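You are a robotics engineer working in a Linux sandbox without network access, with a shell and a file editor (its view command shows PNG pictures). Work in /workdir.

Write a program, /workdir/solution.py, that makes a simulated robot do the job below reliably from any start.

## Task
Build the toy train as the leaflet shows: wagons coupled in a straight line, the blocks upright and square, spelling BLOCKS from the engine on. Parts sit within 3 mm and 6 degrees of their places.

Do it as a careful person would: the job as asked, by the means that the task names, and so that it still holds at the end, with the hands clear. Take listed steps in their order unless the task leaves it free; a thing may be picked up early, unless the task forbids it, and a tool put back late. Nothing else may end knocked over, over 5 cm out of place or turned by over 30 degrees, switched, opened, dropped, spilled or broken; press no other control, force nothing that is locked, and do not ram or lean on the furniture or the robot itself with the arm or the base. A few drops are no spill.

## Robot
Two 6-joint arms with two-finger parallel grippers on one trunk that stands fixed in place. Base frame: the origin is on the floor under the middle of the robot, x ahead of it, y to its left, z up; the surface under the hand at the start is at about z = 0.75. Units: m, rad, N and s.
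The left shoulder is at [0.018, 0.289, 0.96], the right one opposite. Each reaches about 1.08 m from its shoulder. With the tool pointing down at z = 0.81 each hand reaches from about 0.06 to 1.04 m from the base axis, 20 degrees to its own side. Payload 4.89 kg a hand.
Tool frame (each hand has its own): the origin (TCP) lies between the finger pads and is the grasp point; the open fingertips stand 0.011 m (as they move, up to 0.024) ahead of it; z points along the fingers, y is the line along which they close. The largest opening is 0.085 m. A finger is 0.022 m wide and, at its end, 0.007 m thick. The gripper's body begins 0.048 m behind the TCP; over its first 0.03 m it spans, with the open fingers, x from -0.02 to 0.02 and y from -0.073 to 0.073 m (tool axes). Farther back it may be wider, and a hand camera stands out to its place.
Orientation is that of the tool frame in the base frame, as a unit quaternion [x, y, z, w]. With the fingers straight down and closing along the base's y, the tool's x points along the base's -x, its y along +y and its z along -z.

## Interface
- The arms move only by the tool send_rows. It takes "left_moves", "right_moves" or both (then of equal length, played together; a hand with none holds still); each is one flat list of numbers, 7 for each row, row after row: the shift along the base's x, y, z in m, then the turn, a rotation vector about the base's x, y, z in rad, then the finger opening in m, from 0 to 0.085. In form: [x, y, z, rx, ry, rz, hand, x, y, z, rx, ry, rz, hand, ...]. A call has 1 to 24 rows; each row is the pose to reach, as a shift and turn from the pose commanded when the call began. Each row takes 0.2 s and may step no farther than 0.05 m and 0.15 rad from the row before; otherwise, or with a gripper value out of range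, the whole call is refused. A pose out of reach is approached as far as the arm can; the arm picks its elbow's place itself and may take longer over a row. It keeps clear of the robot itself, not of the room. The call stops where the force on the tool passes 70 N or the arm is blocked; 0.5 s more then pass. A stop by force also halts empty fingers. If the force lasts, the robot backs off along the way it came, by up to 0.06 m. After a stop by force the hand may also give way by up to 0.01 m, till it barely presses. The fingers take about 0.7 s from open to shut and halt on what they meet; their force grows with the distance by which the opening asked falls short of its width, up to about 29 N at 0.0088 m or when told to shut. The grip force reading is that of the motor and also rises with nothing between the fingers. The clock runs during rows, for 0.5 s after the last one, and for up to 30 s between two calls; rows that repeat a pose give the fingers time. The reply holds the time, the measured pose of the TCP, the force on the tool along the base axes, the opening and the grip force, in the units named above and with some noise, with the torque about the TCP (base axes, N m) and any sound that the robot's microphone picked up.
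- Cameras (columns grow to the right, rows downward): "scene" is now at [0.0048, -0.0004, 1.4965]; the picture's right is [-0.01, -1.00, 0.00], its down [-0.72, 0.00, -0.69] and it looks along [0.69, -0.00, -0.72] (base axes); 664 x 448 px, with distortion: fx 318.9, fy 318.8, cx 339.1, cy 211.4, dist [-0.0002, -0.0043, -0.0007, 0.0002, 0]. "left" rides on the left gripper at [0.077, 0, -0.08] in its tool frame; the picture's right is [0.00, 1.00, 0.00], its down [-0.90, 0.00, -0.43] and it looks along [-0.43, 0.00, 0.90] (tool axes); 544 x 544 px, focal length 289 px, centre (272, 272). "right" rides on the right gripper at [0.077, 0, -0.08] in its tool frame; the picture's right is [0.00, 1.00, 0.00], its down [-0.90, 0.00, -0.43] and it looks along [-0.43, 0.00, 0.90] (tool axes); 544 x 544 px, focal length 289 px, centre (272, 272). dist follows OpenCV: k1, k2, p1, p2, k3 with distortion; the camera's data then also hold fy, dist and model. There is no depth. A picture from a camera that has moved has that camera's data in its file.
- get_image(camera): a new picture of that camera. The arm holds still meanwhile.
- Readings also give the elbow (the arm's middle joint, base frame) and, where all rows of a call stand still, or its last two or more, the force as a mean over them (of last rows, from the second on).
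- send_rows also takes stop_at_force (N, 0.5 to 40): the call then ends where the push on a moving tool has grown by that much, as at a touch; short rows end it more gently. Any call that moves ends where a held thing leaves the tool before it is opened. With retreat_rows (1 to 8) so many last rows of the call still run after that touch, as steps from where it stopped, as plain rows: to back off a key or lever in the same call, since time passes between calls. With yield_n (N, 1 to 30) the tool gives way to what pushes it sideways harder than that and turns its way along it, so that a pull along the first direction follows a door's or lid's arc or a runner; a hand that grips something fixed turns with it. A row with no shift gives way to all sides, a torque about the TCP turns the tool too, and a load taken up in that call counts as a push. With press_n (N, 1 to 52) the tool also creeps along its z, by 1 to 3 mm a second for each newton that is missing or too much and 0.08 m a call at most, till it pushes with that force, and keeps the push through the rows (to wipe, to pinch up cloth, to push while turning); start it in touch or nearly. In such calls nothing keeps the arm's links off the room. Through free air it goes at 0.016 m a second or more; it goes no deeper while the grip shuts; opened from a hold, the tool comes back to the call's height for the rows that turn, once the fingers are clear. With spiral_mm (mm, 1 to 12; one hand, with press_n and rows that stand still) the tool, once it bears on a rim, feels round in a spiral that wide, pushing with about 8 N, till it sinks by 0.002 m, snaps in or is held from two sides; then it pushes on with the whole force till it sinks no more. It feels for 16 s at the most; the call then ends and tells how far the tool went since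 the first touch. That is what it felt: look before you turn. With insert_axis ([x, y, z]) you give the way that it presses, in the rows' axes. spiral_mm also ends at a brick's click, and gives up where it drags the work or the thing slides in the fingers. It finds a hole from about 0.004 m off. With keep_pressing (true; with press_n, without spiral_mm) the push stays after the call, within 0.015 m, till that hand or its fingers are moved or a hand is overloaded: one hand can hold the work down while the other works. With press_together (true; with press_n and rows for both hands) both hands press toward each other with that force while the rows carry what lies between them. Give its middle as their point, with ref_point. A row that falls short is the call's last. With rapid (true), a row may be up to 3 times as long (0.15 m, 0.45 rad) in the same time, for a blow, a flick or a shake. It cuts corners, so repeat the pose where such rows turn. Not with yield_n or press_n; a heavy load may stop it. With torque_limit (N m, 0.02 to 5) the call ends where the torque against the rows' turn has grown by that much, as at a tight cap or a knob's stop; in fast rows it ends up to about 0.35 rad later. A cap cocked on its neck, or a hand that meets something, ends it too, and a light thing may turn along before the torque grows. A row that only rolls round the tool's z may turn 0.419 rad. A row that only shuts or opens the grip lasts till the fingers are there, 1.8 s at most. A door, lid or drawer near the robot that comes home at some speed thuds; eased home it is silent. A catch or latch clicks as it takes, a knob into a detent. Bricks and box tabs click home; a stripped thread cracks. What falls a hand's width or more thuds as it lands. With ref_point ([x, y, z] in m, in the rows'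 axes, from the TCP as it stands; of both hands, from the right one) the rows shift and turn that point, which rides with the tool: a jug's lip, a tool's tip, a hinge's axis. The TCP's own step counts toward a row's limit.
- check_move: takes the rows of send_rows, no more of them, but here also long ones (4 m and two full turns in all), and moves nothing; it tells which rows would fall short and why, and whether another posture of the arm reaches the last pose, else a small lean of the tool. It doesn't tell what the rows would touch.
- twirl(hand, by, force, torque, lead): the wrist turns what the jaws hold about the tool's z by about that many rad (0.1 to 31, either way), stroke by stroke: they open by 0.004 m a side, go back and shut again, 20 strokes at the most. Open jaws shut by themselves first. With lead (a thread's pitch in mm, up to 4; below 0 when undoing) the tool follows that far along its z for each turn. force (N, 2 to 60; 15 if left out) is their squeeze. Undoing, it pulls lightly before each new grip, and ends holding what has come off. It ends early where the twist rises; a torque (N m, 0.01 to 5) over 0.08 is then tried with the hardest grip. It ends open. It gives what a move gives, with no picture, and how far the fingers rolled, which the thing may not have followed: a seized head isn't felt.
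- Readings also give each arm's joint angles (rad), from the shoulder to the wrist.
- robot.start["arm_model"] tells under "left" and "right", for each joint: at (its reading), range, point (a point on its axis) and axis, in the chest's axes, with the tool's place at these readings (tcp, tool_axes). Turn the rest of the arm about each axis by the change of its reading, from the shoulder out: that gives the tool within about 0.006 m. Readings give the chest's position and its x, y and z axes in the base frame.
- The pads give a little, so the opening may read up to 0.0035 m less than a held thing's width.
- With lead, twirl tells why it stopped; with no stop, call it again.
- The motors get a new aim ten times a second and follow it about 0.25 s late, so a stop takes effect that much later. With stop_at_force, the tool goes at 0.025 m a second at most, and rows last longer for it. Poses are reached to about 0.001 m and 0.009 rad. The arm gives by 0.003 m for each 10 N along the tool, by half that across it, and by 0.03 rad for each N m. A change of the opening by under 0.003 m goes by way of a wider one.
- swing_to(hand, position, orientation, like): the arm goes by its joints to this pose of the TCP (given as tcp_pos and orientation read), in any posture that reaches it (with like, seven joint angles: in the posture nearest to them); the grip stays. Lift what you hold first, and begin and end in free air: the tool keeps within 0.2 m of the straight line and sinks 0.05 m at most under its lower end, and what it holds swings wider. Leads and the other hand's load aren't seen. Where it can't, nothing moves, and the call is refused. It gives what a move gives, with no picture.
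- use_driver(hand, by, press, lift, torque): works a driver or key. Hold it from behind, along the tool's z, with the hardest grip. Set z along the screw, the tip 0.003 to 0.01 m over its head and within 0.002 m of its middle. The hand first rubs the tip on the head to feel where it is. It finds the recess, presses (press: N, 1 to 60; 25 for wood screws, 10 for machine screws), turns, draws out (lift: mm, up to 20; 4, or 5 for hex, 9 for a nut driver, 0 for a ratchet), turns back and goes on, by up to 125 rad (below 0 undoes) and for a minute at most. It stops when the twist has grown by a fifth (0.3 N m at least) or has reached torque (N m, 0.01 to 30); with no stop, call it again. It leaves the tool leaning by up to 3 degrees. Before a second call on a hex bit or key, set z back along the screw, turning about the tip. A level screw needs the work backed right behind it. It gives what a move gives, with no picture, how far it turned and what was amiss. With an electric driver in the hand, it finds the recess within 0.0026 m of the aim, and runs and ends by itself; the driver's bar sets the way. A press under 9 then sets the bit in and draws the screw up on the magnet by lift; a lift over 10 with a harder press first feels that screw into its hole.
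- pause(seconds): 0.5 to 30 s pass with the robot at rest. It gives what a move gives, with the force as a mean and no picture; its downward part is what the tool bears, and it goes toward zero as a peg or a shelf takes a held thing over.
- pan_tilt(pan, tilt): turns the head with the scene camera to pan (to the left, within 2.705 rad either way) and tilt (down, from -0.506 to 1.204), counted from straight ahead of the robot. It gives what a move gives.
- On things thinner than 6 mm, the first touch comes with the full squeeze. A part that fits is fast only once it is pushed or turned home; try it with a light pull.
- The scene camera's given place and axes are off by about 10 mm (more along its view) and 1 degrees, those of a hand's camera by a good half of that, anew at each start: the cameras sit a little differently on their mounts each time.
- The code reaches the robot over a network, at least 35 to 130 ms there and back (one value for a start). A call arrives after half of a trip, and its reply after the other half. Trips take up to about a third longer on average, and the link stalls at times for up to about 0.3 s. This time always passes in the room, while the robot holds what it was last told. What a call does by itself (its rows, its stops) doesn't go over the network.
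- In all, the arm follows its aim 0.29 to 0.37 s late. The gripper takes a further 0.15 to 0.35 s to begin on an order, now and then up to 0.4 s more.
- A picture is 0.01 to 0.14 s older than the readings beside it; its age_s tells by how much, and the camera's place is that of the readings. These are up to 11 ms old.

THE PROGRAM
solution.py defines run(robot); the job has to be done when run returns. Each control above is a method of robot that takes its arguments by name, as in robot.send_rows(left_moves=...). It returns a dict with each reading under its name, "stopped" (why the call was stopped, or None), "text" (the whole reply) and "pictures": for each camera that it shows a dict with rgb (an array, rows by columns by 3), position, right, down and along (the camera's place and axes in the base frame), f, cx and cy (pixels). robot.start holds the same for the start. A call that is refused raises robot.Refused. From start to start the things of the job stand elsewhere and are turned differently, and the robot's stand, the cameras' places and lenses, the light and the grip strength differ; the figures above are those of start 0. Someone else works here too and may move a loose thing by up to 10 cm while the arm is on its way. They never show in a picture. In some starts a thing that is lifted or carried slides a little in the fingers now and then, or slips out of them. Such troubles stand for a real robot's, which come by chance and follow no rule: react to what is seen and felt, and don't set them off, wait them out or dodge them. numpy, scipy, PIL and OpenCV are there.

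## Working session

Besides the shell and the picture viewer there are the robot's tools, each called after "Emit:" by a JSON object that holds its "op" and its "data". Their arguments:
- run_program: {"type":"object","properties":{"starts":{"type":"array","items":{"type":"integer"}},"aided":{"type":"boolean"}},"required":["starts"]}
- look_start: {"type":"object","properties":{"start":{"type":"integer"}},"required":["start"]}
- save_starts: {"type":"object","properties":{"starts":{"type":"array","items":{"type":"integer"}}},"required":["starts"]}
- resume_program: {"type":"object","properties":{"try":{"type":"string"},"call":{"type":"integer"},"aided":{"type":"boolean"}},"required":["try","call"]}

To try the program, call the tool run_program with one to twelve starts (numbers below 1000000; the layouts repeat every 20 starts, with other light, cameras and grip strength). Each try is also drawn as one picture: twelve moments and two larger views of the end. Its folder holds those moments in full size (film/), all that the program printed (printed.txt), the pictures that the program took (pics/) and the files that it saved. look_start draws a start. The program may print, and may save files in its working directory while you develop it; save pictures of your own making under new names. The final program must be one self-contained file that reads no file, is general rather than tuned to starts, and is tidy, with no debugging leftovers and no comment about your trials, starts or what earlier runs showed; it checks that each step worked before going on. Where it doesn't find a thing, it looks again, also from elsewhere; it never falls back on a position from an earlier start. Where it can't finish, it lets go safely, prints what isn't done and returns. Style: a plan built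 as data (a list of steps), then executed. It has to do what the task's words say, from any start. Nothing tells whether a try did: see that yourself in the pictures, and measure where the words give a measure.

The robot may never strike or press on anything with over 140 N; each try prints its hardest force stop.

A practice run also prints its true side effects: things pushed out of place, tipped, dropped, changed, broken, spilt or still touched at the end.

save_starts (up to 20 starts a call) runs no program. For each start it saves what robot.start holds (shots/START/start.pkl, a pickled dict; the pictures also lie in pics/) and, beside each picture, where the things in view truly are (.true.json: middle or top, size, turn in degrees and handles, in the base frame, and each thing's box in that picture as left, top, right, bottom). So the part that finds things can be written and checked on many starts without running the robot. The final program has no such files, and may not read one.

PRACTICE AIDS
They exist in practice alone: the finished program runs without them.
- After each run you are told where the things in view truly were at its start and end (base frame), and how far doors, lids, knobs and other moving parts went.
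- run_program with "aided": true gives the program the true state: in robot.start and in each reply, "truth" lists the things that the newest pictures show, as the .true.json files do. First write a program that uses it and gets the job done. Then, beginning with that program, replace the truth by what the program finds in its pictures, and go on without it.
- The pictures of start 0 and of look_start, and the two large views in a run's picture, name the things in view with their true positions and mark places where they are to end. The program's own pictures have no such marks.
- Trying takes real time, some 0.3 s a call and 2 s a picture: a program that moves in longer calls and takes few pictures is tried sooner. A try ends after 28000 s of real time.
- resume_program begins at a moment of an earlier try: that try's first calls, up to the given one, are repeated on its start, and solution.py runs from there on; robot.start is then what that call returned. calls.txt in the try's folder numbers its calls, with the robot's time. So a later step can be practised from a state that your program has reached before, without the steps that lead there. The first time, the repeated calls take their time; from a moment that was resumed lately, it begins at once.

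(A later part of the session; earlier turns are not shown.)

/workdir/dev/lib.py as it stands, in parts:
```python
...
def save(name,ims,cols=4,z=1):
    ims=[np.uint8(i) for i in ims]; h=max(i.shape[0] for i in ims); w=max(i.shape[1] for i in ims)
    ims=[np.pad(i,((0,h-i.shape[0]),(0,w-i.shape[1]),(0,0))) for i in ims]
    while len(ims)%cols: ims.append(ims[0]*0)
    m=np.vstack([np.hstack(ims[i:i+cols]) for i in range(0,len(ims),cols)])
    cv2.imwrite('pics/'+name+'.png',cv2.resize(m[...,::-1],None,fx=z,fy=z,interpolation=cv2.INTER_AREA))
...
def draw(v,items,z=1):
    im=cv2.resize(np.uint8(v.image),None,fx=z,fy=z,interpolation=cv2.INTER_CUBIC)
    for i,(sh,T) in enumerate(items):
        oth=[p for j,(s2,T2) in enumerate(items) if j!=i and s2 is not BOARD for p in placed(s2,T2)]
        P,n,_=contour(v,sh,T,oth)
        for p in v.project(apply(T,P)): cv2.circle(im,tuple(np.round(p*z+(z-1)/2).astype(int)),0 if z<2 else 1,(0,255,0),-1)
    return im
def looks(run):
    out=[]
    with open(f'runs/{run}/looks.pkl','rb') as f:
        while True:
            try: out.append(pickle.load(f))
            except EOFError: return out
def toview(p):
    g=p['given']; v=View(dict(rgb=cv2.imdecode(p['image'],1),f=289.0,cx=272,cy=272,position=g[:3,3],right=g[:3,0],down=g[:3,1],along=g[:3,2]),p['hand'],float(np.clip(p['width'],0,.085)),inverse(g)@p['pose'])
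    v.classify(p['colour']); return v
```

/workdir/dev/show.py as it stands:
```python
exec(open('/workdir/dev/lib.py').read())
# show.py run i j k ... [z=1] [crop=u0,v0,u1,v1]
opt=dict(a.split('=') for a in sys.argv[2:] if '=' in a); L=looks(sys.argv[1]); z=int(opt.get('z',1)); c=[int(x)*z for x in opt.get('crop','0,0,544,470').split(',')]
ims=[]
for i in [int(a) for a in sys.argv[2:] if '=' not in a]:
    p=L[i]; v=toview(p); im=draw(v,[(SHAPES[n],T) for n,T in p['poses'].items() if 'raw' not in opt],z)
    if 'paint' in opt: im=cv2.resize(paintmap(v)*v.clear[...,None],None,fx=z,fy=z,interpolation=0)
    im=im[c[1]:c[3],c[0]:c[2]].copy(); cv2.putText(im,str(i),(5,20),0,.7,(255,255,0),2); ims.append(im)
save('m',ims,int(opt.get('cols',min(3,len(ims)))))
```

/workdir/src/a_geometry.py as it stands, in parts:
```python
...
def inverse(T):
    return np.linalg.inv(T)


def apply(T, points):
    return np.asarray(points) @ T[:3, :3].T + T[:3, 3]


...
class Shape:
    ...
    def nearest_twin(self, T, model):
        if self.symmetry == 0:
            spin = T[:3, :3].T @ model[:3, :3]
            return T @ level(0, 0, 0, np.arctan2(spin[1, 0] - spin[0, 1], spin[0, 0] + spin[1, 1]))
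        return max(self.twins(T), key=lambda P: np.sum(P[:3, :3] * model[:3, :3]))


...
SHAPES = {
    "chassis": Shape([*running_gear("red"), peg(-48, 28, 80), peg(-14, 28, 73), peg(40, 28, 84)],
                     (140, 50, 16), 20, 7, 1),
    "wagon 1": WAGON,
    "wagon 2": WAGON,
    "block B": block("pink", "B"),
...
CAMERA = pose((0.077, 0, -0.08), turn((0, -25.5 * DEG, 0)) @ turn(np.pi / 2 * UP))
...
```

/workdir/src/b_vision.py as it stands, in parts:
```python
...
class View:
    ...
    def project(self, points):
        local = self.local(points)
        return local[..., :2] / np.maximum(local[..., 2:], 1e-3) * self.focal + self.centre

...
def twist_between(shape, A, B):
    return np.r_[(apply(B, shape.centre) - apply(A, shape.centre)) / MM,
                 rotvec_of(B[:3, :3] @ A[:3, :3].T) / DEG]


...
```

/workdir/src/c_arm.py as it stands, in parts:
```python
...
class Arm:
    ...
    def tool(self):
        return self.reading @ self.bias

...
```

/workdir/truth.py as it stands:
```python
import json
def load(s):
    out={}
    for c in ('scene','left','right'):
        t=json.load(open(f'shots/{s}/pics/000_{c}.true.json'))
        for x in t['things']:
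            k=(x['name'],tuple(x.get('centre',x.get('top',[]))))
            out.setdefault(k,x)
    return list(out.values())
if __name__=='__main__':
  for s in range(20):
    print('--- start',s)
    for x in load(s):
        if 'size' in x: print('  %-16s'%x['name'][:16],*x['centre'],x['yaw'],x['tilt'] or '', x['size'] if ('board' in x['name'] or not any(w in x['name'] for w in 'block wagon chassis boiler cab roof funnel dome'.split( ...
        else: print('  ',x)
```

```bash
cd /workdir && cat runs/009_start14/printed.txt; grep -v "^  look\|find" runs/009_start14/log.txt | cut -c1-150 | head -230
```

```text
The train is built.
PICK wagon 1 right cost 1.4 STAGE [0.676 0.035 0.759] tilts 0 0 at [0.5845 0.0105 0.7787]
   track wagon 1 True 0.82 [-0.4 -0.  -0.   0.   0.  -0. ] 1
   send right {'stop_at_force': 6} t=95 z 0.7923 F [0.3 0.1 0.2] w 0.0681 
   fingers 0.0360 -> 0.0502 F 23.0 [0.3, 0.7, 0.1]
   grip wagon 1 0.81 [ 1.4 -0.2  1.6 -0.2 -0.4 -0.1] w 0.0502
 PUT
   grip wagon 1 0.82 [-0.1  0.  -0.1  0.1  0.1 -0. ] w 0.0502
   grip wagon 1 0.83 [ 0.   0.  -0.1 -0.2  0.1  0.1] w 0.0502
   send right {'stop_at_force': 6} t=104 z 0.7933 F [-0.7  0.1 -0.4] w 0.0502 stopped in row 5 (right hand): the force on the tool changed by as much 
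   release; left 0.8 err [-1.1 -2.2 -7.7 -0.1  0.2 -0.2]
   fingers 0.0680 -> 0.0680 F 0.0 [0.3, -0.8, -0.3]
   track wagon 1 True 0.83 [ 0.8 -0.7  0.  -0.  -0.  -0.4] 1
PICK chassis left cost 1.7 arrives tilts 0 0 at [0.5557 0.1995 0.7787]
   track chassis True 0.91 [ 0.   0.3  0.   0.   0.  -0. ] 1
   send left {'stop_at_force': 6} t=120 z 0.7916 F [-0.1  0.1  0.7] w 0.0688 
   fingers 0.0360 -> 0.0500 F 22.8 [0.4, -0.8, 0.2]
   grip chassis 0.91 [ 1.3 -0.1 -1.4 -0.3 -0.   0.1] w 0.05
 PUT
   grip chassis 0.94 [-0.  -0.1  0.2  0.3 -0.1  0. ] w 0.05
   grip chassis 0.93 [-0.   0.  -0.2  0.1  0.2  0. ] w 0.05
   send left {'stop_at_force': 6} t=132 z 0.7925 F [ 0.3 -0.6 -0.6] w 0.05 stopped in row 5 (left hand): the force on the tool changed by as much as w
   release; left 0.8 err [-0.9 -1.8 -6.3 -0.3  0.1  0. ]
   fingers 0.0680 -> 0.0684 F 0.1 [-0.8, 0.6, -1.6]
   track chassis True 0.93 [-0.  -1.3  0.  -0.  -0.  -0. ] 1
PICK boiler left cost 0.9 arrives tilts 8 8 at [0.8708 0.3685 0.7757]
   track boiler True 0.83 [ 0.1  0.5 -0.   0.  -0.  -0.1] 1
   send left {'stop_at_force': 6} t=144 z 0.7917 F [0.7 0.  0. ] w 0.0563 
   fingers 0.0240 -> 0.0379 F 22.6 [0.5, 0.7, 0.9]
   grip boiler 0.83 [ 3.5 -0.2 -0.7  0.  -0.  -0.1] w 0.0379
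 PUT
   grip boiler 0.93 [ 0.2  0.  -0.1 -0.1 -0.  -0.1] w 0.0379
   track chassis True 0.96 [ 0.2 -0.1  0.   0.  -0.  -0. ] 1
   grip boiler 0.92 [-0.1  0.   0.2  0.  -0.  -0.1] w 0.0379
   send left {'stop_at_force': 6} t=156 z 0.8612 F [ 0.7  0.  -0.2] w 0.0379 stopped in row 8 (left hand): the force on the tool changed by as much as
   grip boiler 0.92 [ 0. -0.  0.  0. -0. -0.] w 0.0379
   grip boiler 0.93 [ 0.  0. -0. -0.  0.  0.] w 0.0379
   send left {'stop_at_force': 6} t=165 z 0.8194 F [ 0.5 -0.5 -0.1] w 0.0379 stopped in row 15 (left hand): the force on the tool changed by as much a
   release; left -0.2 err [ -0.6  -0.5 -58.7  -0.1   0.2  -0.1]
   fingers 0.0560 -> 0.0564 F 0.2 [-0.2, 0.5, 0.7]
   track chassis True 0.93 [-0.1 -1.7  0.  -0.  -0.  -2. ] 1
   track boiler True 0.89 [-0.3 -0.5  0.  -0.   0.   1.5] 1
PICK cab left cost 0.2 arrives tilts 0 0 at [0.564  0.3467 0.7817]
   track cab True 0.93 [-0.  -0.   0.   0.   0.  -0.3] 1
   send left {'stop_at_force': 6} t=175 z 0.7934 F [-0.1  0.  -0.1] w 0.0606 
   fingers 0.0280 -> 0.0420 F 22.7 [-0.2, 0.2, 0.3]
   grip cab 0.97 [ 0.9 -0.1 -2.4  0.3  0.8  0. ] w 0.042
 PUT
   grip cab 0.99 [-0.3  0.1  0.3 -0.1 -0.1 -0.2] w 0.042
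   track chassis True 0.92 [ 0.1  0.2  0.   0.  -0.   0.1] 1
   grip cab 0.93 [ 0.   0.  -0.  -0.  -0.   0.1] w 0.042
   send left {'stop_at_force': 6} t=188 z 0.8217 F [-0.3  0.2  0.5] w 0.042 stopped in row 17 (left hand): the force on the tool changed by as much as
   release; left 0.3 err [ -0.3   0.9 -63.8   0.    0.3   0. ]
   fingers 0.0600 -> 0.0600 F 0.1 [-0.9, 0.8, -0.4]
   track chassis True 0.9 [-0.4 -0.4  0.  -0.  -0.  -0.8] 1
   track cab True 0.79 [-0.4 -0.6  0.   0.   0.   0.2] 1
PICK funnel left cost 4.8 arrives tilts 15 15 at [0.633  0.4734 0.7747]
   track funnel True 0.74 [-0.  0.  0. -0.  0.  0.] 1
   send left {'stop_at_force': 6} t=206 z 0.7936 F [-0.4  0.1  0.4] w 0.0457 
   fingers 0.0140 -> 0.0267 F 23.0 [0.3, 1.0, 0.2]
   grip funnel 0.81 [ 0.4 -0.   2.6 -0.3  0.9  0.1] w 0.0267
 PUT
   grip funnel 0.96 [-0.1  0.1  0.2 -0.4  0.   0.1] w 0.0267
   track chassis True 0.94 [-0.  -0.4  0.   0.   0.  -0.1] 1
   grip funnel 0.94 [-0.  -0.   0.1 -0.2  0.1  0.1] w 0.0267
   send left {'stop_at_force': 6} t=216 z 0.8702 F [-1.6 -0.1  0.2] w 0.0267 stopped in row 7 (left hand): the force on the tool changed by as much as
   grip funnel 0.96 [-0.1  0.   0.  -0.2 -0.1  0.1] w 0.0267
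   send left {'stop_at_force': 6} t=221 z 0.8554 F [-0.5  3.8  3.6] w 0.0267 
   release; left -0.7 err [ -0.1  -0.  -25.6   0.   -0.1   0. ]
   fingers 0.0459 -> 0.0455 F 0.0 [-0.3, -0.4, -0.2]
   track chassis True 0.92 [ 0.1  0.1  0.   0.   0.  -0.1] 1
   track funnel True 0.8 [-0.3 -0.4 -0.  -0.   0.  -0. ] 1
PICK dome left cost 8.3 arrives tilts 15 15 at [0.6931 0.4796 0.7697]
   track dome True 0.78 [ 0.1 -0.1 -0.   0.  -0.   0. ] 1
   send left {'stop_at_force': 6} t=233 z 0.7915 F [0.1 1.  0. ] w 0.0415 
   fingers 0.0099 -> 0.0240 F 22.9 [0.2, 0.5, 1.9]
   grip dome 0.95 [-2.5 -0.1  5.7  0.   0.7 -0. ] w 0.024
 PUT
   grip dome 0.98 [ 0.5  0.1 -1.  -0.  -2.6  0. ] w 0.024
   track chassis True 0.93 [-0.2 -0.3  0.  -0.   0.   0.1] 1
   grip dome 0.81 [ 0.5  0.  -0.5 -0.  -1.6  0. ] w 0.024
   send left {'stop_at_force': 6} t=245 z 0.8602 F [-0.7  0.7  0.7] w 0.0237 stopped in row 7 (left hand): the force on the tool changed by as much as
   grip dome 0.79 [-0.5  0.2  0.4 -0.  -0.   0. ] w 0.0237
   send left {'stop_at_force': 6} t=250 z 0.8533 F [-0.8  1.6  4.1] w 0.0237 
   release; left -1.7 err [  0.7  -1.  -17.3  -0.   -0.1   0. ]
   fingers 0.0419 -> 0.0421 F 0.0 [-0.2, 0.1, 0.4]
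   track chassis True 0.88 [-0.1 -0.2  0.  -0.   0.  -0.1] 1
   track dome True 0.8 [-0.4 -0.3 -0.   0.  -0.  -0. ] 1
PICK roof left cost 0.3 arrives tilts 0 0 at [0.7861 0.3074 0.7667]
   track roof True 0.92 [0.  0.  0.  0.  0.  0.2] 1
   send left {'stop_at_force': 6} t=261 z 0.7832 F [-0.2  0.3 -0.6] w 0.0706 
   fingers 0.0380 -> 0.0520 F 22.6 [0.0, 0.0, 0.5]
   grip roof 0.63 [ 0.3 -0.1 -0.3  0.1  0.3  0. ] w 0.052
 PUT
   grip roof 0.85 [ 0.1 -0.  -0.1  0.1  0.   0.1] w 0.052
   track chassis True 0.8 [ 0.2 -0.5  0.  -0.   0.  -0.1] 1
   grip roof 0.88 [ 0.  0. -0.  0. -0.  0.] w 0.052
   send left {'stop_at_force': 6} t=272 z 0.8566 F [-0.7 -0.7  1.4] w 0.052 stopped in row 7 (left hand): the force on the tool changed by as much as 
   release; left 0.3 err [  1.2  -0.9 -19.    0.3  -0.1   0.4]
   fingers 0.0700 -> 0.0707 F 0.1 [0.3, 1.2, 0.0]
   track chassis True 0.82 [-0.1  0.3  0.   0.   0.   0.1] 1
   track roof True 0.96 [-0.  -0.5  0.   0.  -0.   0.1] 1
PICK wagon 1 left cost 0.0 arrives tilts 0 0 at [0.6763 0.0338 0.7786]
   track wagon 1 True 0.9 [ 0.9 -0.1  0.   0.   0.   0.1] 1
   send left {'stop_at_force': 6} t=282 z 0.7933 F [0.  0.1 0.4] w 0.068 
   fingers 0.0360 -> 0.0501 F 22.8 [-0.2, 1.2, 2.1]
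   grip wagon 1 0.93 [-0.3 -0.1  2.1 -0.1 -0.3  0.2] w 0.0501
 PUT
   grip wagon 1 0.89 [-0.   0.1  0.3 -0.4  0.2 -0. ] w 0.0501
   track chassis None None [0. 0. 0. 0. 0. 0.] 1
   grip wagon 1 0.91 [-0.  -0.  -0.3 -0.1 -0.1 -0. ] w 0.0501
   send left {'stop_at_force': 6} t=294 z 0.7947 F [ 0.2 -0.1 -0.9] w 0.0501 stopped in row 9 (left hand): the force on the tool changed by as much as
   release; left 1.4 err [ -0.2   0.7 -24.1  -0.    0.    0.3]
   fingers 0.0680 -> 0.0686 F 0.0 [-0.3, 0.7, 0.7]
   track chassis True 0.89 [ 0.3  0.6  0.  -0.   0.  -0.1] 1
   track wagon 1 True 0.84 [-0.2  2.   0.   0.   0.  -0. ] 1
PICK block L right cost 1.6 STAGE [ 0.63  -0.25   0.759] tilts 0 0 at [ 0.6203 -0.2296  0.7767]
   track block L True 0.91 [ 0.4  0.5  0.   0.   0.  -0.1] 1
   send right {'stop_at_force': 6} t=315 z 0.7919 F [ 0.3 -0.6 -1. ] w 0.0541 
   fingers 0.0220 -> 0.0360 F 22.9 [-0.8, 0.1, 0.3]
   grip block L 0.97 [ 0.4 -0.2 -0.1 -0.3  0.5  0.3] w 0.036
 PUT
   grip block L 0.98 [ 0.1  0.  -0.2 -0.  -0.1 -0.1] w 0.036
   grip block L 0.98 [ 0.3  0.  -0.3  0.  -0.  -0.3] w 0.036
   send right {'stop_at_force': 6} t=324 z 0.7918 F [0.2 0.6 0. ] w 0.036 stopped in row 5 (right hand): the force on the tool changed by as much as w
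   release; left 0.1 err [-1.1 -0.2 -6.8 -0.1  0.  -0.5]
   fingers 0.0540 -> 0.0543 F 0.1 [-0.4, 0.7, -0.3]
   track block L True 0.93 [-0.1  0.2  0.  -0.  -0.  -0. ] 1
PICK block B right cost 2.0 STAGE [ 0.675 -0.025  0.759] tilts 0 0 at [ 0.4903 -0.1574  0.7767]
   track block B True 0.93 [ 0.4  0.1  0.   0.   0.  -0. ] 1
   send right {'stop_at_force': 6} t=334 z 0.7905 F [ 0.   0.3 -0.1] w 0.0543 
   fingers 0.0220 -> 0.0360 F 22.2 [-0.7, 0.2, 0.4]
   grip block B 0.92 [ 2.4 -0.1 -1.1  0.1  1.2 -0. ] w 0.036
 PUT
   grip block B 0.97 [ 0.2 -0.  -0.3 -0.1 -0.2  0.3] w 0.036
   grip block B 0.97 [-0.  -0.   0.   0.   0.   0.1] w 0.036
   send right {'stop_at_force': 6} t=344 z 0.7914 F [-0.3  0.8  1.2] w 0.036 stopped in row 5 (right hand): the force on the tool changed by as much a
   release; left 0.5 err [-1.2  0.5 -7.4  0.1  0.2  0.2]
   fingers 0.0540 -> 0.0545 F 0.0 [0.3, -0.8, 0.9]
   track block B True 0.94 [ 0.8  0.8  0.  -0.   0.   0.3] 1
PICK wagon 2 right cost 1.4 arrives tilts 0 0 at [ 0.7933 -0.1137  0.7787]
   track wagon 2 True 0.83 [ 0.3  0.3  0.  -0.  -0.   0.2] 1
   send right {'stop_at_force': 6} t=354 z 0.7886 F [ 1.2  0.1 -0.1] w 0.0685 
   fingers 0.0360 -> 0.0501 F 22.8 [0.0, -0.5, -0.4]
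   grip wagon 2 0.82 [ 1.8 -0.2 -3.  -0.3 -0.  -0.1] w 0.0501
 PUT
   grip wagon 2 0.86 [-0.  -0.1  0.2 -0.1 -0.2 -0. ] w 0.0501
   track wagon 1 True 0.9 [-0.3  0.5 -0.   0.  -0.  -0.4] 1
   grip wagon 2 0.85 [-0.   0.  -0.   0.1  0.   0. ] w 0.0501
   grip wagon 2 0.84 [-0. -0. -0. -0. -0. -0.] w 0.0501
   grip wagon 2 0.84 [ 0. -0. -0.  0. -0.  0.] w 0.0501
   send right {'stop_at_force': 6} t=375 z 0.7883 F [ 0.7  0.8 -1. ] w 0.0501 stopped in row 9 (right hand): the force on the tool changed by as much 
   release; left -0.0 err [  0.5  -0.  -23.1  -0.3  -0.1  -0.1]
   fingers 0.0680 -> 0.0686 F 0.1 [-0.6, 0.6, 0.3]
   track wagon 1 True 0.84 [-0.1 -0.1  0.  -0.  -0.   0. ] 1
   track wagon 2 True 0.87 [ 0.3 -0.   0.  -0.  -0.  -0.4] 1
PICK block B right cost 0.1 arrives tilts 0 0 at [ 0.6763 -0.0247  0.7767]
   track block B True 0.92 [-0.2 -0.4  0.   0.  -0.   0.1] 1
   send right {'stop_at_force': 6} t=385 z 0.7906 F [ 0.5 -0.3  0.9] w 0.0546 
   fingers 0.0220 -> 0.0360 F 22.7 [-0.5, 0.7, -0.3]
   grip block B 0.78 [-1.7 -0.1 -2.3  0.2 -5.6 -0.2] w 0.036
 PUT
   grip block B 0.96 [-0.9 -0.1  0.3 -0.1  5.7  0.3] w 0.036
   track wagon 1 True 0.77 [-0.4 -0.2  0.  -0.  -0.   0.4] 1
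   grip block B 0.97 [ 0.1 -0.  -0.1  0.1 -0.  -0.1] w 0.036
   send right {'stop_at_force': 6} t=395 z 0.8430 F [-0.3 -0.3  0.2] w 0.036 stopped in row 6 (right hand): the force on the tool changed by as much a
   grip block B 0.96 [-0.4 -0.1  0.5  0.1  0.5  0.1] w 0.036
   send right {'stop_at_force': 6} t=400 z 0.8187 F [ 0.3 -0.5  1.2] w 0.036 stopped in row 10 (right hand): the force on the tool changed by as much 
   release; left 0.2 err [  0.5   0.2 -34.   -1.    0.1  -0.2]
   fingers 0.0540 -> 0.0544 F 0.0 [0.4, -0.4, 1.0]
   track wagon 1 True 0.79 [-0.3  0.1  0.  -0.  -0.   0.1] 1
   track block B True 0.85 [-0.9 -0.2  0.  -0.  -0.  -0. ] 1
PICK block B right cost 1.6 STAGE [0.676 0.05  0.759] tilts 0 0 at [0.5617 0.0517 0.8047]
   track block B True 0.85 [-0.1 -0.   0.   0.  -0.  -0.3] 1
   send right {'stop_at_force': 6} t=410 z 0.8206 F [-0.6  0.   0. ] w 0.0544 
   fingers 0.0220 -> 0.0358 F 22.7 [0.5, 0.3, -0.3]
   grip block B 0.82 [-0.9 -0.2  0.8 -0.1  0.3  0.2] w 0.0358
 PUT
   grip block B 0.99 [ 0.7  0.1 -0.7  0.1 -0.3 -0.2] w 0.0358
   grip block B 0.99 [-0.   0.   0.  -0.  -0.  -0.1] w 0.0358
   send right {'stop_at_force': 6} t=420 z 0.7926 F [-0.2  0.   1.1] w 0.0358 stopped in row 6 (right hand): the force on the tool changed by as much 
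   release; left 0.2 err [ 0.2 -0.6 -8.5  0.2 -0.2 -0. ]
   fingers 0.0540 -> 0.0545 F 0.1 [-0.6, 0.3, 0.5]
   track block B True 0.92 [ 0.4 -1.1  0.  -0.   0.  -0.2] 1
PICK wagon 1 right cost 0.0 arrives tilts 0 0 at [0.5602 0.0049 0.7787]
   track wagon 1 True 0.82 [-0.1  0.3  0.  -0.  -0.   0.1] 1
   send right {'stop_at_force': 6} t=429 z 0.7917 F [-0.1 -0.4 -0.2] w 0.0683 
   fingers 0.0360 -> 0.0500 F 22.7 [-2.2, 0.6, 0.4]
   grip wagon 1 0.75 [-1.1 -0.1  0.6 -0.1  0.  -0.1] w 0.05
 PUT
   grip wagon 1 0.82 [-0.1 -0.   0.2 -0.   0.5  0. ] w 0.05
   track chassis True 0.91 [-0.6  0.7  0.  -0.   0.  -0.1] 1
   grip wagon 1 0.8 [ 0.   0.  -0.1 -0.2  0.1 -0. ] w 0.05
   grip wagon 1 0.8 [-0. -0.  0.  0. -0.  0.] w 0.05
   grip wagon 1 0.8 [ 0.   0.  -0.  -0.1  0.  -0. ] w 0.05
   send right {'stop_at_force': 6} t=446 z 0.7956 F [-0.2 -0.3 -1.4] w 0.05 stopped in row 9 (right hand): the force on the tool changed by as much as
   grip wagon 1 0.82 [-0.1 -0.  -0.4  0.1  3.2 -0.1] w 0.05
   grip wagon 1 0.81 [ 0.1  0.1 -0.  -0.3  0.6 -0. ] w 0.05
   send right {'stop_at_force': 6} t=454 z 0.7919 F [ 0.1  1.  -1. ] w 0.05 stopped in row 9 (right hand): the force on the tool changed by as much as
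   release; left 0.6 err [ -0.3   0.4 -23.2  -0.3   0.4  -0.1]
   fingers 0.0680 -> 0.0686 F 0.1 [-0.5, 0.5, -0.4]
   track chassis True 0.63 [-0.2 -0.1  0.  -0.   0.   0.2] 1
   track wagon 1 True 0.8 [-1.2 -0.3  0.  -0.  -0.  -0. ] 1
PICK block B right cost 0.1 arrives tilts 0 0 at [0.676  0.0485 0.7767]
   track block B True 0.93 [ 0.4 -0.1  0.   0.   0.   0.1] 1
   send right {'stop_at_force': 6} t=464 z 0.7923 F [ 0.6 -0.6 -0.7] w 0.0545 
   fingers 0.0220 -> 0.0359 F 22.9 [1.0, -0.6, 1.3]
   grip block B 0.91 [ 1.1 -0.2 -0.3  0.2  0.1  0. ] w 0.0359
 PUT
   grip block B 0.97 [-0.3 -0.   0.5  0.   0.4  0. ] w 0.0359
   track wagon 1 True 0.78 [ 0.  -0.1 -0.  -0.  -0.   0.1] 1
   grip block B 0.96 [ 0.2  0.  -0.2  0.1 -0.  -0. ] w 0.0359
   grip block B 0.96 [ 0. -0. -0.  0. -0.  0.] w 0.0359
   send right {'stop_at_force': 6} t=476 z 0.8449 F [ 0.1  1.4 -0.5] w 0.0359 stopped in row 6 (right hand): the force on the tool changed by as much 
   grip block B 0.96 [ 0.   0.  -0.  -0.   0.  -0.1] w 0.0359
   send right {'stop_at_force': 6} t=481 z 0.8203 F [-0.5 -0.7  4.4] w 0.0359 
   release; left 0.1 err [  0.2  -0.2 -34.9  -0.4  -0.1  -0.4]
   fingers 0.0540 -> 0.0543 F 0.1 [0.1, 0.2, 0.2]
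   track wagon 1 True 0.78 [ 0.4 -0.4  0.  -0.  -0.  -0.4] 1
   track block B True 0.8 [-0.3  0.8  0.  -0.  -0.   0.2] 1
PICK wagon 2 right cost 0.1 arrives tilts 0 0 at [ 0.5514 -0.1676  0.7787]
   track wagon 2 True 0.87 [-1.5 -0.3  0.  -0.  -0.   0.1] 1
   send right {'stop_at_force': 6} t=492 z 0.7910 F [-0.3  0.   0. ] w 0.0684 
   fingers 0.0360 -> 0.0499 F 22.3 [-0.1, -1.2, 0.6]
   grip wagon 2 0.82 [-1.9 -0.2  0.2 -0.2  0.2 -0.3] w 0.0499
 PUT
   grip wagon 2 0.86 [ 0.1  0.  -0.   0.   0.1 -0. ] w 0.0499
   track wagon 1 True 0.9 [ 0.1  0.7 -0.   0.  -0.   0.1] 1
   grip wagon 2 0.84 [-0.1 -0.  -0.   0.1 -0.   0.1] w 0.0499
   send right {'stop_at_force': 6} t=502 z 0.7912 F [0.2 0.1 1.6] w 0.0499 stopped in row 8 (right hand): the force on the tool changed by as much as 
   release; left -0.1 err [ -0.4  -0.5 -22.3  -0.    0.1  -0.1]
```

```bash
cd /workdir && for s in 0 4 12 14; do echo "== $s"; cat runs/009_start$s/printed.txt | cut -c1-170 | head -20; done; grep -n "track cab\|track roof\|RECOVER\|track boiler\|track chassis" runs/009_start4/log.txt | tail -32
```

```text
== 0
block O: the right arm was stopped: stopped in row 2 (right hand): the held thing left the tool; the commanded pose is now the measured one
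The train is built.
== 4
funnel: the left arm was stopped: stopped in row 11 (left hand): the held thing left the tool; the commanded pose is now the measured one
roof: the left arm was stopped: stopped in row 2 (left hand): the held thing left the tool; the commanded pose is now the measured one
wagon 1: the left arm was stopped: stopped in row 18 (left hand): the held thing left the tool; the commanded pose is now the measured one
Traceback (most recent call last):
  File "solution.py", line 1734, in run
    try: _run(robot)
         ~~~~^^^^^^^
  File "solution.py", line 1691, in run
    undone = builder.carry_out(PLAN)
  File "solution.py", line 1674, in carry_out
    self.advance(undone[0])
    ~~~~~~~~~~~~^^^^^^^^^^^
  File "solution.py", line 1623, in advance
    self.search([name, step.host] if step.host else [name])
    ~~~~~~~~~~~^^^^^^^^^^^^^^^^^^^^^^^^^^^^^^^^^^^^^^^^^^^^
  File "solution.py", line 1488, in search
== 12
block B: the fingers did not close on the block B
The train is built.
== 14
The train is built.
98:   track cab True 0.79 [ 0.1  0.2 -0.  -0.   0.  -0.2] 1
108:RECOVER NoneType: None
113:   track chassis True 0.92 [ 0.3 -0.4 -0.   0.   0.  -0.1] 3
116:   track cab True 0.83 [0.2 0.  0.  0.  0.  0.1] 3
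117:   track boiler True 0.77 [-0.1 -0.1 -0.  -0.  -0.  -0.3] 3
118:   track roof True 0.85 [ 0.6 -0.1  0.  -0.   0.  -0.2] 2
131:   track chassis True 0.96 [-0.1  0.4  0.   0.  -0.   0. ] 1
144:   track chassis True 0.92 [-0.5  0.7 -0.   0.  -0.  -0.9] 1
156:   track chassis True 0.93 [ 0.4 -0.1  0.  -0.  -0.  -0. ] 1
165:   track chassis True 0.9 [-0.1 -0.2  0.  -0.  -0.  -0.1] 1
169:   track roof True 0.95 [-0.9 -0.1  0.   0.  -0.   0. ] 1
176:RECOVER NoneType: None
181:   track chassis True 0.93 [-0.2  0.1 -0.   0.  -0.   0.1] 2
183:   track boiler True 0.82 [ 0.4  0.1 -0.   0.  -0.   0.5] 1
187:   track roof True 0.93 [-0.  -0.2  0.   0.  -0.  -0. ] 1
195:   track chassis True 0.84 [ 0.1 -0.1  0.  -0.  -0.  -0.1] 1
202:   track chassis True 0.85 [ 0.   0.3  0.   0.  -0.   0. ] 1
203:   track roof True 0.96 [-0.8  0.1  0.   0.  -0.   0.3] 1
213:RECOVER NoneType: None
218:   track chassis True 0.91 [-0.2 -0.4 -0.  -0.  -0.   0.2] 3
220:   track cab False 0.26 [0. 0. 0. 0. 0. 0.] 3
221:   track boiler True 0.8 [ 0.2  0.  -0.   0.   0.  -0.5] 3
222:   track roof True 0.88 [-0.1 -0.3  0.   0.  -0.   0.1] 3
239:   track chassis True 0.81 [ 0.3  0.  -0.   0.   0.  -0.1] 4
248:   track boiler True 0.78 [ 0.1 -0.2 -0.   0.  -0.   0.1] 4
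249:   track roof True 0.91 [ 0.1  0.1  0.  -0.  -0.  -0.1] 4
265:   track chassis True 0.61 [ 0.   0.1 -0.   0.  -0.  -0. ] 4
274:   track boiler True 0.83 [ 0.2 -0.   0.   0.  -0.  -0. ] 4
275:   track roof True 0.92 [ 0.2 -0.   0.   0.  -0.  -0. ] 4
291:   track chassis True 0.65 [-0.3 -0.2 -0.   0.  -0.   0. ] 4
300:   track boiler True 0.75 [ 0.   0.4 -0.  -0.  -0.   0. ] 4
301:   track roof True 0.91 [-0.2  0.2  0.   0.  -0.   0. ] 4
```

```bash
cd /workdir && sed -n 196,226p runs/009_start4/log.txt | cut -c1-170; sed -n 118,195p runs/009_start4/log.txt | cut -c1-150 | grep -v "  look"
```

```text
   grip roof 0.64 [ 0.   0.  -0.  -0.   0.  -0.1] w 0.0519
  look 58 left t=311 aim-tool [ 0.1  0.7 -2.3] prev err []
   send left {'stop_at_force': 6} t=313 z 0.8584 F [ 0.1 -0.9  0.7] w 0.0519 stopped in row 7 (left hand): the force on the tool changed by as much as was asked; the comm
   release; left 0.6 err [ -0.2  -0.8 -17.7  -0.1  -0.1   0.1]
   fingers 0.0700 -> 0.0705 F 0.0 [-1.0, -0.5, 0.4]
  look 59 left t=316 aim-tool [ 1.  -0.8 -0.6] prev err [ -0.2  -0.8 -17.7  -0.1  -0.1   0.1]
   track chassis True 0.85 [ 0.   0.3  0.   0.  -0.   0. ] 1
   track roof True 0.96 [-0.8  0.1  0.   0.  -0.   0.3] 1
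PICK wagon 2 left cost 4.0 STAGE [0.697 0.241 0.759] tilts 0 0 at [ 0.5851 -0.0948  0.7791]
  look 60 left t=320 aim-tool [1.  0.  0.9] prev err []
   track wagon 2 True 0.86 [-0.1  0.4  0.   0.  -0.   0. ] 1
   send left {'stop_at_force': 6} t=324 z 0.7931 F [-0.5  0.5 -0.3] w 0.0685 
   fingers 0.0360 -> 0.0497 F 29.7 [-0.1, 0.1, 0.1]
   grip wagon 2 0.81 [ 1.4 -0.2  0.7  0.1  0.4  0. ] w 0.0497
  look 61 left t=326 aim-tool [-0.4  0.4 -0.4] prev err []
 PUT
   send left {} t=333 z 0.8314 F [-0.1  0.3 -0.1] w 0.0364 stopped in row 18 (left hand): the held thing left the tool; the commanded pose is now the measured one
RECOVER NoneType: None
   fingers 0.0524 -> 0.0525 F 0.1 [0.5, 0.1, -0.3]
  look 62 left t=340 aim-tool [-0.5  0.3  0.6] prev err []
  look 63 left t=343 aim-tool [ 0.6 -0.3 -0.1] prev err []
  look 64 left t=347 aim-tool [-0.5 -1.4  0. ] prev err []
   track chassis True 0.91 [-0.2 -0.4 -0.  -0.  -0.   0.2] 3
   track wagon 1 True 0.88 [-0.3 -0.2 -0.   0.   0.  -0.2] 2
   track cab False 0.26 [0. 0. 0. 0. 0. 0.] 3
   track boiler True 0.8 [ 0.2  0.  -0.   0.   0.  -0.5] 3
   track roof True 0.88 [-0.1 -0.3  0.   0.  -0.   0.1] 3
   track funnel True 0.67 [ 0.  -0.1 -0.  -0.  -0.  -0. ] 3
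   track dome True 0.85 [ 0.3 -0.2 -0.  -0.   0.   0. ] 3
   find wagon 2 True (0.85, array([0.698 , 0.2433, 0.7791]), 90.6, array([ 0., -0.,  1.]))
   find cab False False
   track roof True 0.85 [ 0.6 -0.1  0.  -0.   0.  -0.2] 2
   track dome True 0.88 [-0.  -0.2 -0.  -0.  -0.   0. ] 3
   find funnel True (0.87, array([0.6546, 0.2712, 0.7752]), 138.8, array([0., 0., 1.]))
PICK funnel left cost 0.1 arrives tilts 0 0 at [0.6546 0.2712 0.7752]
   track funnel True 0.79 [ 0.  0.  0. -0. -0. -0.] 1
   send left {'stop_at_force': 6} t=214 z 0.7908 F [-0.2  1.   1.1] w 0.0459 
   fingers 0.0139 -> 0.0263 F 30.7 [-0.9, -0.6, -0.6]
   grip funnel 0.94 [-1.1 -0.2 -0.8  0.1  1.3 -0. ] w 0.0263
 PUT
   grip funnel 0.73 [ 1.  -0.1 -0.8  0.2  0.9 -0. ] w 0.0263
   track chassis True 0.96 [-0.1  0.4  0.   0.  -0.   0. ] 1
   grip funnel 0.79 [-1.2  0.1  1.  -0.1 -1.  -0. ] w 0.0263
   send left {'stop_at_force': 6} t=223 z 0.8679 F [-0.3 -0.4  0.8] w 0.0263 stopped in row 6 (left hand): the force on the tool changed by as much as
   grip funnel 0.79 [ 0.2  0.  -0.1 -0.1  0.1 -0. ] w 0.0263
   send left {'stop_at_force': 6} t=228 z 0.8667 F [ 0.2 -0.2  0.2] w 0.0263 stopped in row 6 (left hand): the force on the tool changed by as much as
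   grip funnel 0.78 [-0.2  0.   0.2 -0.1 -0.  -0. ] w 0.0263
   send left {'stop_at_force': 6} t=233 z 0.8528 F [-0.3  0.4 -0.2] w 0.0263 stopped in row 9 (left hand): the force on the tool changed by as much as
   release; left -1.2 err [  0.7   0.5 -25.   -0.3   0.   -0. ]
   fingers 0.0459 -> 0.0467 F 0.1 [-0.2, -0.3, 0.3]
   track chassis True 0.92 [-0.5  0.7 -0.   0.  -0.  -0.9] 1
   track funnel True 0.72 [ 0.5  0.2  0.   0.   0.  -0. ] 1
PICK dome left cost 5.4 arrives tilts 15 15 at [0.656  0.4146 0.7702]
   track dome True 0.8 [ 0.4 -0.2 -0.   0.   0.  -0. ] 1
   send left {'stop_at_force': 6} t=249 z 0.7892 F [ 0.7 -0.1  0.1] w 0.0422 
   fingers 0.0099 -> 0.0233 F 29.9 [-0.5, -0.4, -0.7]
   grip dome 0.92 [-2.2 -0.1  2.4  0.   1.5  0. ] w 0.0233
 PUT
   grip dome 0.97 [ 0.1 -0.  -0.2  0.   0.1  0. ] w 0.0233
   track chassis True 0.93 [ 0.4 -0.1  0.  -0.  -0.  -0. ] 1
   grip dome 0.91 [ 0.4 -0.  -0.5  0.   0.6 -0. ] w 0.0233
   grip dome 0.92 [-0.1 -0.1  0.1 -0.  -0.2  0. ] w 0.023
   send left {'stop_at_force': 6} t=264 z 0.8509 F [-0.2  0.5  0.2] w 0.023 stopped in row 8 (left hand): the force on the tool changed by as much as 
   release; left -1.2 err [  0.2  -0.5 -18.   -0.1   0.   -0. ]
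   fingers 0.0420 -> 0.0422 F 0.2 [-0.1, 0.4, -0.8]
   track chassis True 0.9 [-0.1 -0.2  0.  -0.  -0.  -0.1] 1
   track dome True 0.85 [-0.1 -0.8 -0.  -0.   0.  -0. ] 1
PICK roof left cost 0.8 arrives tilts 0 0 at [0.807  0.2224 0.7672]
   track roof True 0.95 [-0.9 -0.1  0.   0.  -0.   0. ] 1
   send left {'stop_at_force': 6} t=276 z 0.7837 F [-0.5  0.7 -0.1] w 0.0703 
   fingers 0.0380 -> 0.0520 F 30.2 [0.9, 0.1, 1.2]
   grip roof 0.8 [-0.5 -0.2  0.  -0.   0.5  0. ] w 0.052
 PUT
   send left {} t=281 z 0.8506 F [ 1.6 -0.1 -1.4] w 0.0382 stopped in row 2 (left hand): the held thing left the tool; the commanded pose is now the m
RECOVER NoneType: None
   fingers 0.0542 -> 0.0543 F 0.1 [0.7, 0.5, -0.4]
   track chassis True 0.93 [-0.2  0.1 -0.   0.  -0.   0.1] 2
   track wagon 1 True 0.89 [-0.1  0.  -0.   0.  -0.   0.1] 1
   track boiler True 0.82 [ 0.4  0.1 -0.   0.  -0.   0.5] 1
   find roof True (0.91, array([0.8019, 0.2382, 0.7672]), 17.9, array([0., 0., 1.]))
PICK roof left cost 0.8 arrives tilts 0 0 at [0.8019 0.2382 0.7672]
   track roof True 0.93 [-0.  -0.2  0.   0.  -0.  -0. ] 1
   send left {'stop_at_force': 6} t=302 z 0.7844 F [-0.2 -1.2 -0.4] w 0.0703 
   fingers 0.0380 -> 0.0519 F 29.7 [0.3, -0.8, 0.8]
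   grip roof 0.66 [-1.7 -0.4  1.5  0.2  5.5  0.4] w 0.0519
 PUT
   grip roof 0.58 [ 3.1  0.2 -0.9  0.1 -5.1 -0.2] w 0.0519
   track chassis True 0.84 [ 0.1 -0.1  0.  -0.  -0.  -0.1] 1
```

```bash
cd /workdir && export OMP_NUM_THREADS=1 OPENBLAS_NUM_THREADS=1 && python3 dev/show.py 009_start4 62 63 64 z=1 && python3 - <<'E'
exec(open('/workdir/dev/lib.py').read())
L=looks('009_start4')
ims=[]
for i in (62,63,64):
    p=L[i]; v=toview(p); im=draw(v,[(SHAPES[n],T) for n,T in p['poses'].items()],4)
    u=(v.project(apply(p['poses']['cab'],(0,0,.02)))*4).astype(int)
    im=np.pad(im,((250,250),(250,250),(0,0)))[u[1]:u[1]+500,u[0]:u[0]+500]; ims.append(im)
save('m',ims,3)
E
```

```text
(no output)
```

View /workdir/pics/m.png

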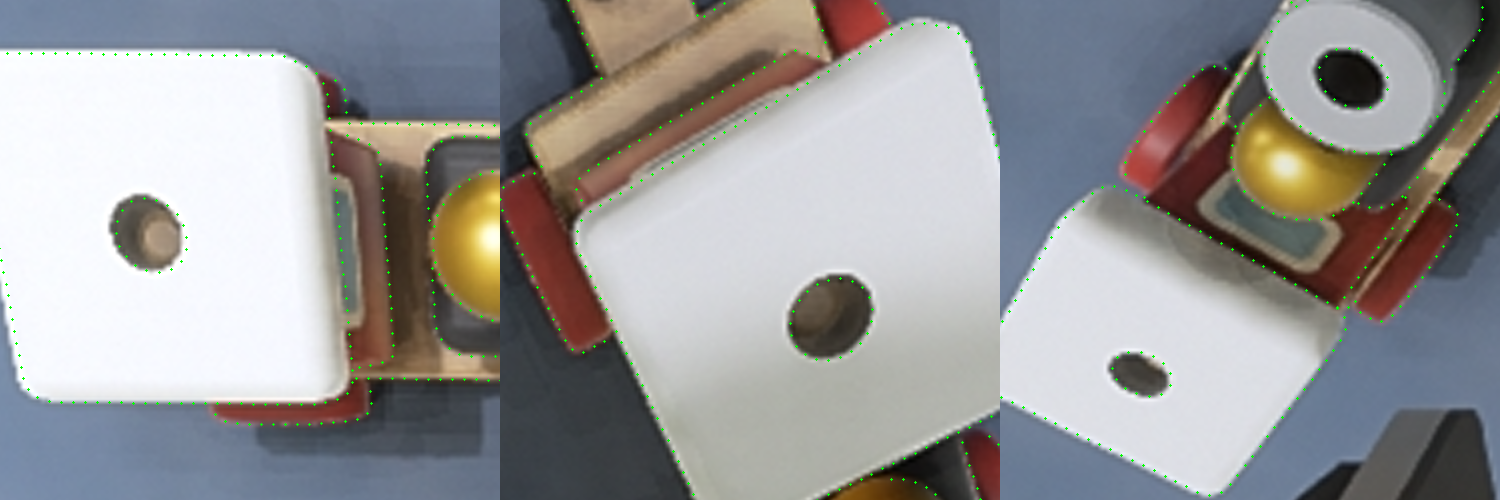

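```bash
cd /workdir && export OMP_NUM_THREADS=1 OPENBLAS_NUM_THREADS=1 && python3 - <<'E'
exec(open('/workdir/dev/lib.py').read())
np.set_printoptions(suppress=True, linewidth=200)
from collections import defaultdict
D=defaultdict(list)
for r in (0,4,12,14):
    L=looks('009_start%d'%r)
    for a,b in zip(L,L[1:]):
        if b['held'] and not a['held']:
            n=b['held']; tool=b['given']@inverse(CAMERA); sh=SHAPES[n]
            t=twist_between(sh,sh.nearest_twin(a['poses'][n],b['poses'][n]),b['poses'][n])
            D[n.split()[0]].append(np.r_[tool[:3,:3].T@t[:3],tool[:3,:3].T@t[3:]][[0,2,4]])
for k,v in D.items():
    v=np.array(v); print(k,len(v),'mean',v.mean(0).round(1),'sd',v.std(0).round(1), v.round(1).tolist() if len(v)<7 else '')
E
ls shots/14 shots/14/pics; python3 -c "
import json
d=json.load(open('shots/14/pics/000_scene.true.json'))
for x in (d if isinstance(d,list) else d.get('things',d)):
    if 'block' not in x['name']: print(x)
" | cut -c1-330; ls runs/009_start14 runs/009_start14/film
```

```text
funnel 6 mean [-0.2  0.8  1.1] sd [0.4 0.3 0.4] [[0.3, 1.2, 1.0], [-0.0, 0.6, 0.6], [-0.7, 1.0, 0.6], [-0.4, 1.0, 1.4], [0.0, 0.2, 1.7], [-0.5, 0.7, 1.1]]
chassis 4 mean [ 0.4 -0.3  0. ] sd [0.1 0.3 0.1] [[0.6, 0.2, 0.1], [0.4, -0.5, 0.2], [0.4, -0.2, 0.0], [0.3, -0.5, -0.2]]
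boiler 5 mean [ 0.6 -0.3  0.3] sd [0.9 0.8 0.4] [[2.4, -1.8, 1.0], [-0.1, -0.2, -0.0], [0.2, -0.3, 0.3], [0.3, 0.5, 0.3], [-0.0, 0.4, 0.1]]
cab 4 mean [ 0.5 -0.   0.6] sd [0.1 0.5 0.2] [[0.6, 0.8, 0.5], [0.4, -0.2, 0.6], [0.5, -0.5, 0.9], [0.6, -0.2, 0.5]]
dome 4 mean [-1.2  2.2  0.1] sd [0.5 0.7 1.4] [[-0.4, 1.6, -0.3], [-1.7, 2.1, 1.5], [-1.4, 1.7, -2.1], [-1.1, 3.3, 1.1]]
roof 5 mean [-0.1 -0.5  2.4] sd [1.2 0.9 2.7] [[0.3, 0.1, 0.0], [1.1, -0.5, 0.6], [-2.5, 0.6, 5.2], [0.1, -2.2, 6.3], [0.6, -0.5, 0.2]]
wagon 11 mean [ 0.3 -0.1 -0. ] sd [0.5 0.3 0.2] 
block 31 mean [-0.3  0.4  0.8] sd [0.8 1.  1.9] 
shots/14:
pics
start.pkl

shots/14/pics:
000_left.json
000_left.png
000_left.true.json
000_right.json
000_right.png
000_right.true.json
000_scene.json
000_scene.png
000_scene.true.json
{'name': 'red-wheeled engine chassis', 'centre': [0.568, 0.2, 0.801], 'size': [0.164, 0.069, 0.084], 'yaw': -1.0, 'tilt': 0, 'foot_top_z': [0.759, 0.843], 'box': [246, 203, 283, 257]}
{'name': 'train wagon', 'centre': [0.583, 0.014, 0.787], 'size': [0.194, 0.069, 0.056], 'yaw': -70.0, 'tilt': 0, 'foot_top_z': [0.759, 0.815], 'box': [302, 208, 375, 245]}
{'name': 'train wagon', 'centre': [0.794, -0.116, 0.787], 'size': [0.194, 0.069, 0.056], 'yaw': 103.0, 'tilt': 0, 'foot_top_z': [0.759, 0.815], 'box': [352, 159, 416, 187]}
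{'name': 'black boiler', 'centre': [0.871, 0.369, 0.776], 'size': [0.07, 0.038, 0.034], 'yaw': -105.0, 'tilt': 0, 'foot_top_z': [0.759, 0.793], 'box': [214, 143, 241, 161]}
{'name': 'red cab', 'centre': [0.564, 0.347, 0.782], 'size': [0.042, 0.042, 0.046], 'yaw': -175.0, 'tilt': 0, 'foot_top_z': [0.759, 0.805], 'box': [195, 216, 219, 240]}
{'name': 'white roof', 'centre': [0.786, 0.308, 0.767], 'size': [0.052, 0.052, 0.016], 'yaw': -46.0, 'tilt': 0, 'foot_top_z': [0.759, 0.775], 'box': [229, 164, 253, 183]}
{'name': 'grey funnel', 'centre': [0.633, 0.474, 0.775], 'size': [0.029, 0.029, 0.032], 'yaw': 144.0, 'tilt': 0, 'foot_top_z': [0.759, 0.791], 'box': [160, 200, 175, 215]}
{'name': 'gold dome', 'centre': [0.693, 0.48, 0.77], 'size': [0.024, 0.024, 0.022], 'yaw': -110.0, 'tilt': 0, 'foot_top_z': [0.759, 0.781], 'box': [169, 189, 180, 199]}
{'name': 'base tier left door', 'centre': [0.631, 0.537, 0.871], 'handles': [[0.724, 0.535, 0.871]], 'moves': 'turns', 'axis': [0.0, 0.0, -1.0], 'pivot': [0.527, 0.537, 0.79], 'now': 0.0, 'shut_open': [0.0, 150.0], 'box': [91, 132, 158, 236]}
{'name': 'blue work board', 'centre': [0.681, 0.06, 0.754], 'size': [0.88, 0.4, 0.009], 'yaw': -90.0, 'tilt': 0, 'foot_top_z': [0.75, 0.759], 'box': [139, 154, 500, 270]}
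runs/009_start14:
calls.txt
film
film.png
log.txt
looks.pkl
pics
printed.txt
solution.py

runs/009_start14/film:
00_0s.png
01_27s.png
02_56s.png
03_113s.png
04_144s.png
05_188s.png
06_237s.png
07_294s.png
08_367s.png
09_457s.png
10_565s.png
11_672s.png
```

View /workdir/runs/009_start14/film/06_237s.png

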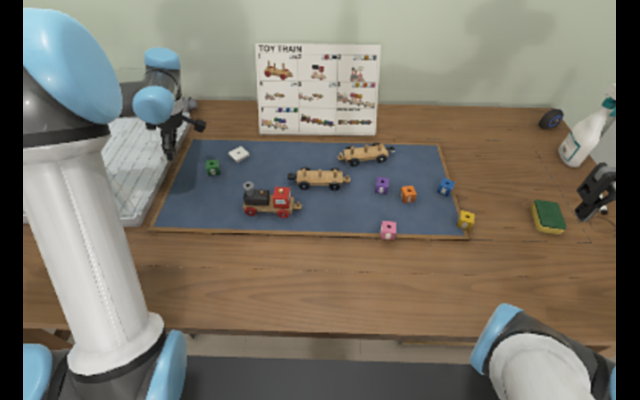

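```bash
cd /workdir && cat dev/truth.py; grep -h "door\|lid" shots/*/pics/000_*.true.json -o | sort | uniq -c; python3 - <<'E'
import json,glob
seen=set()
for s in (4,14,6,9):
  for f in glob.glob(f'/workdir/shots/{s}/pics/*.true.json'):
    d=json.load(open(f))
    for x in (d if isinstance(d,list) else d.get('things',d)):
        if ('pivot' in x or 'board' in x['name'] or 'tier' in x['name']) and (s,x['name']) not in seen:
            seen.add((s,x['name'])); x.pop('box'); print(s,x)
E
grep -n "t=2[23][0-9]" runs/009_start14/log.txt | cut -c1-120
```

```text
     87 door
     21 lid
4 {'name': 'base tier left door', 'centre': [0.557, 0.482, 0.871], 'handles': [[0.65, 0.48, 0.871]], 'moves': 'turns', 'axis': [0.0, 0.0, -1.0], 'pivot': [0.453, 0.482, 0.79], 'now': 0.0, 'shut_open': [0.0, 150.0]}
4 {'name': 'base tier door frame', 'centre': [0.666, 0.482, 0.846], 'handles': [[0.666, 0.482, 0.963]], 'moves': 'turns', 'axis': [1.0, 0.0, 0.0], 'pivot': [0.666, 0.482, 0.768], 'now': 90.0, 'shut_open': [0.0, 90.0]}
14 {'name': 'base tier left door', 'centre': [0.631, 0.537, 0.871], 'handles': [[0.724, 0.535, 0.871]], 'moves': 'turns', 'axis': [0.0, 0.0, -1.0], 'pivot': [0.527, 0.537, 0.79], 'now': 0.0, 'shut_open': [0.0, 150.0]}
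14 {'name': 'blue work board', 'centre': [0.681, 0.06, 0.754], 'size': [0.88, 0.4, 0.009], 'yaw': -90.0, 'tilt': 0, 'foot_top_z': [0.75, 0.759]}
6 {'name': 'base tier left door', 'centre': [0.581, 0.437, 0.871], 'handles': [[0.674, 0.435, 0.871]], 'moves': 'turns', 'axis': [0.0, 0.0, -1.0], 'pivot': [0.477, 0.437, 0.79], 'now': 0.0, 'shut_open': [0.0, 150.0]}
6 {'name': 'base tier door frame', 'centre': [0.69, 0.437, 0.846], 'handles': [[0.69, 0.437, 0.963]], 'moves': 'turns', 'axis': [1.0, 0.0, 0.0], 'pivot': [0.69, 0.437, 0.768], 'now': 90.0, 'shut_open': [0.0, 90.0]}
9 {'name': 'base tier left door', 'centre': [0.681, 0.537, 0.871], 'handles': [[0.774, 0.535, 0.871]], 'moves': 'turns', 'axis': [0.0, 0.0, -1.0], 'pivot': [0.577, 0.537, 0.79], 'now': 0.0, 'shut_open': [0.0, 150.0]}
9 {'name': 'base tier door frame', 'centre': [0.79, 0.537, 0.846], 'handles': [[0.79, 0.537, 0.963]], 'moves': 'turns', 'axis': [1.0, 0.0, 0.0], 'pivot': [0.79, 0.537, 0.768], 'now': 90.0, 'shut_open': [0.0, 90.0]}
120:   send left {'stop_at_force': 6} t=221 z 0.8554 F [-0.5  3.8  3.6] w 0.0267 
123:  look 39 left t=224 aim-tool [-3.7  2.2  0.4] prev err [ -0.1  -0.  -25.6   0.   -0.1   0. ]
127:  look 40 left t=229 aim-tool [ 3.8  0.6 -1.3] prev err []
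129:   send left {'stop_at_force': 6} t=233 z 0.7915 F [0.1 1.  0. ] w 0.0415 
132:  look 41 left t=235 aim-tool [-1.4  1.2 -3.3] prev err []cat: dev/truth.py: No such file or directory
```

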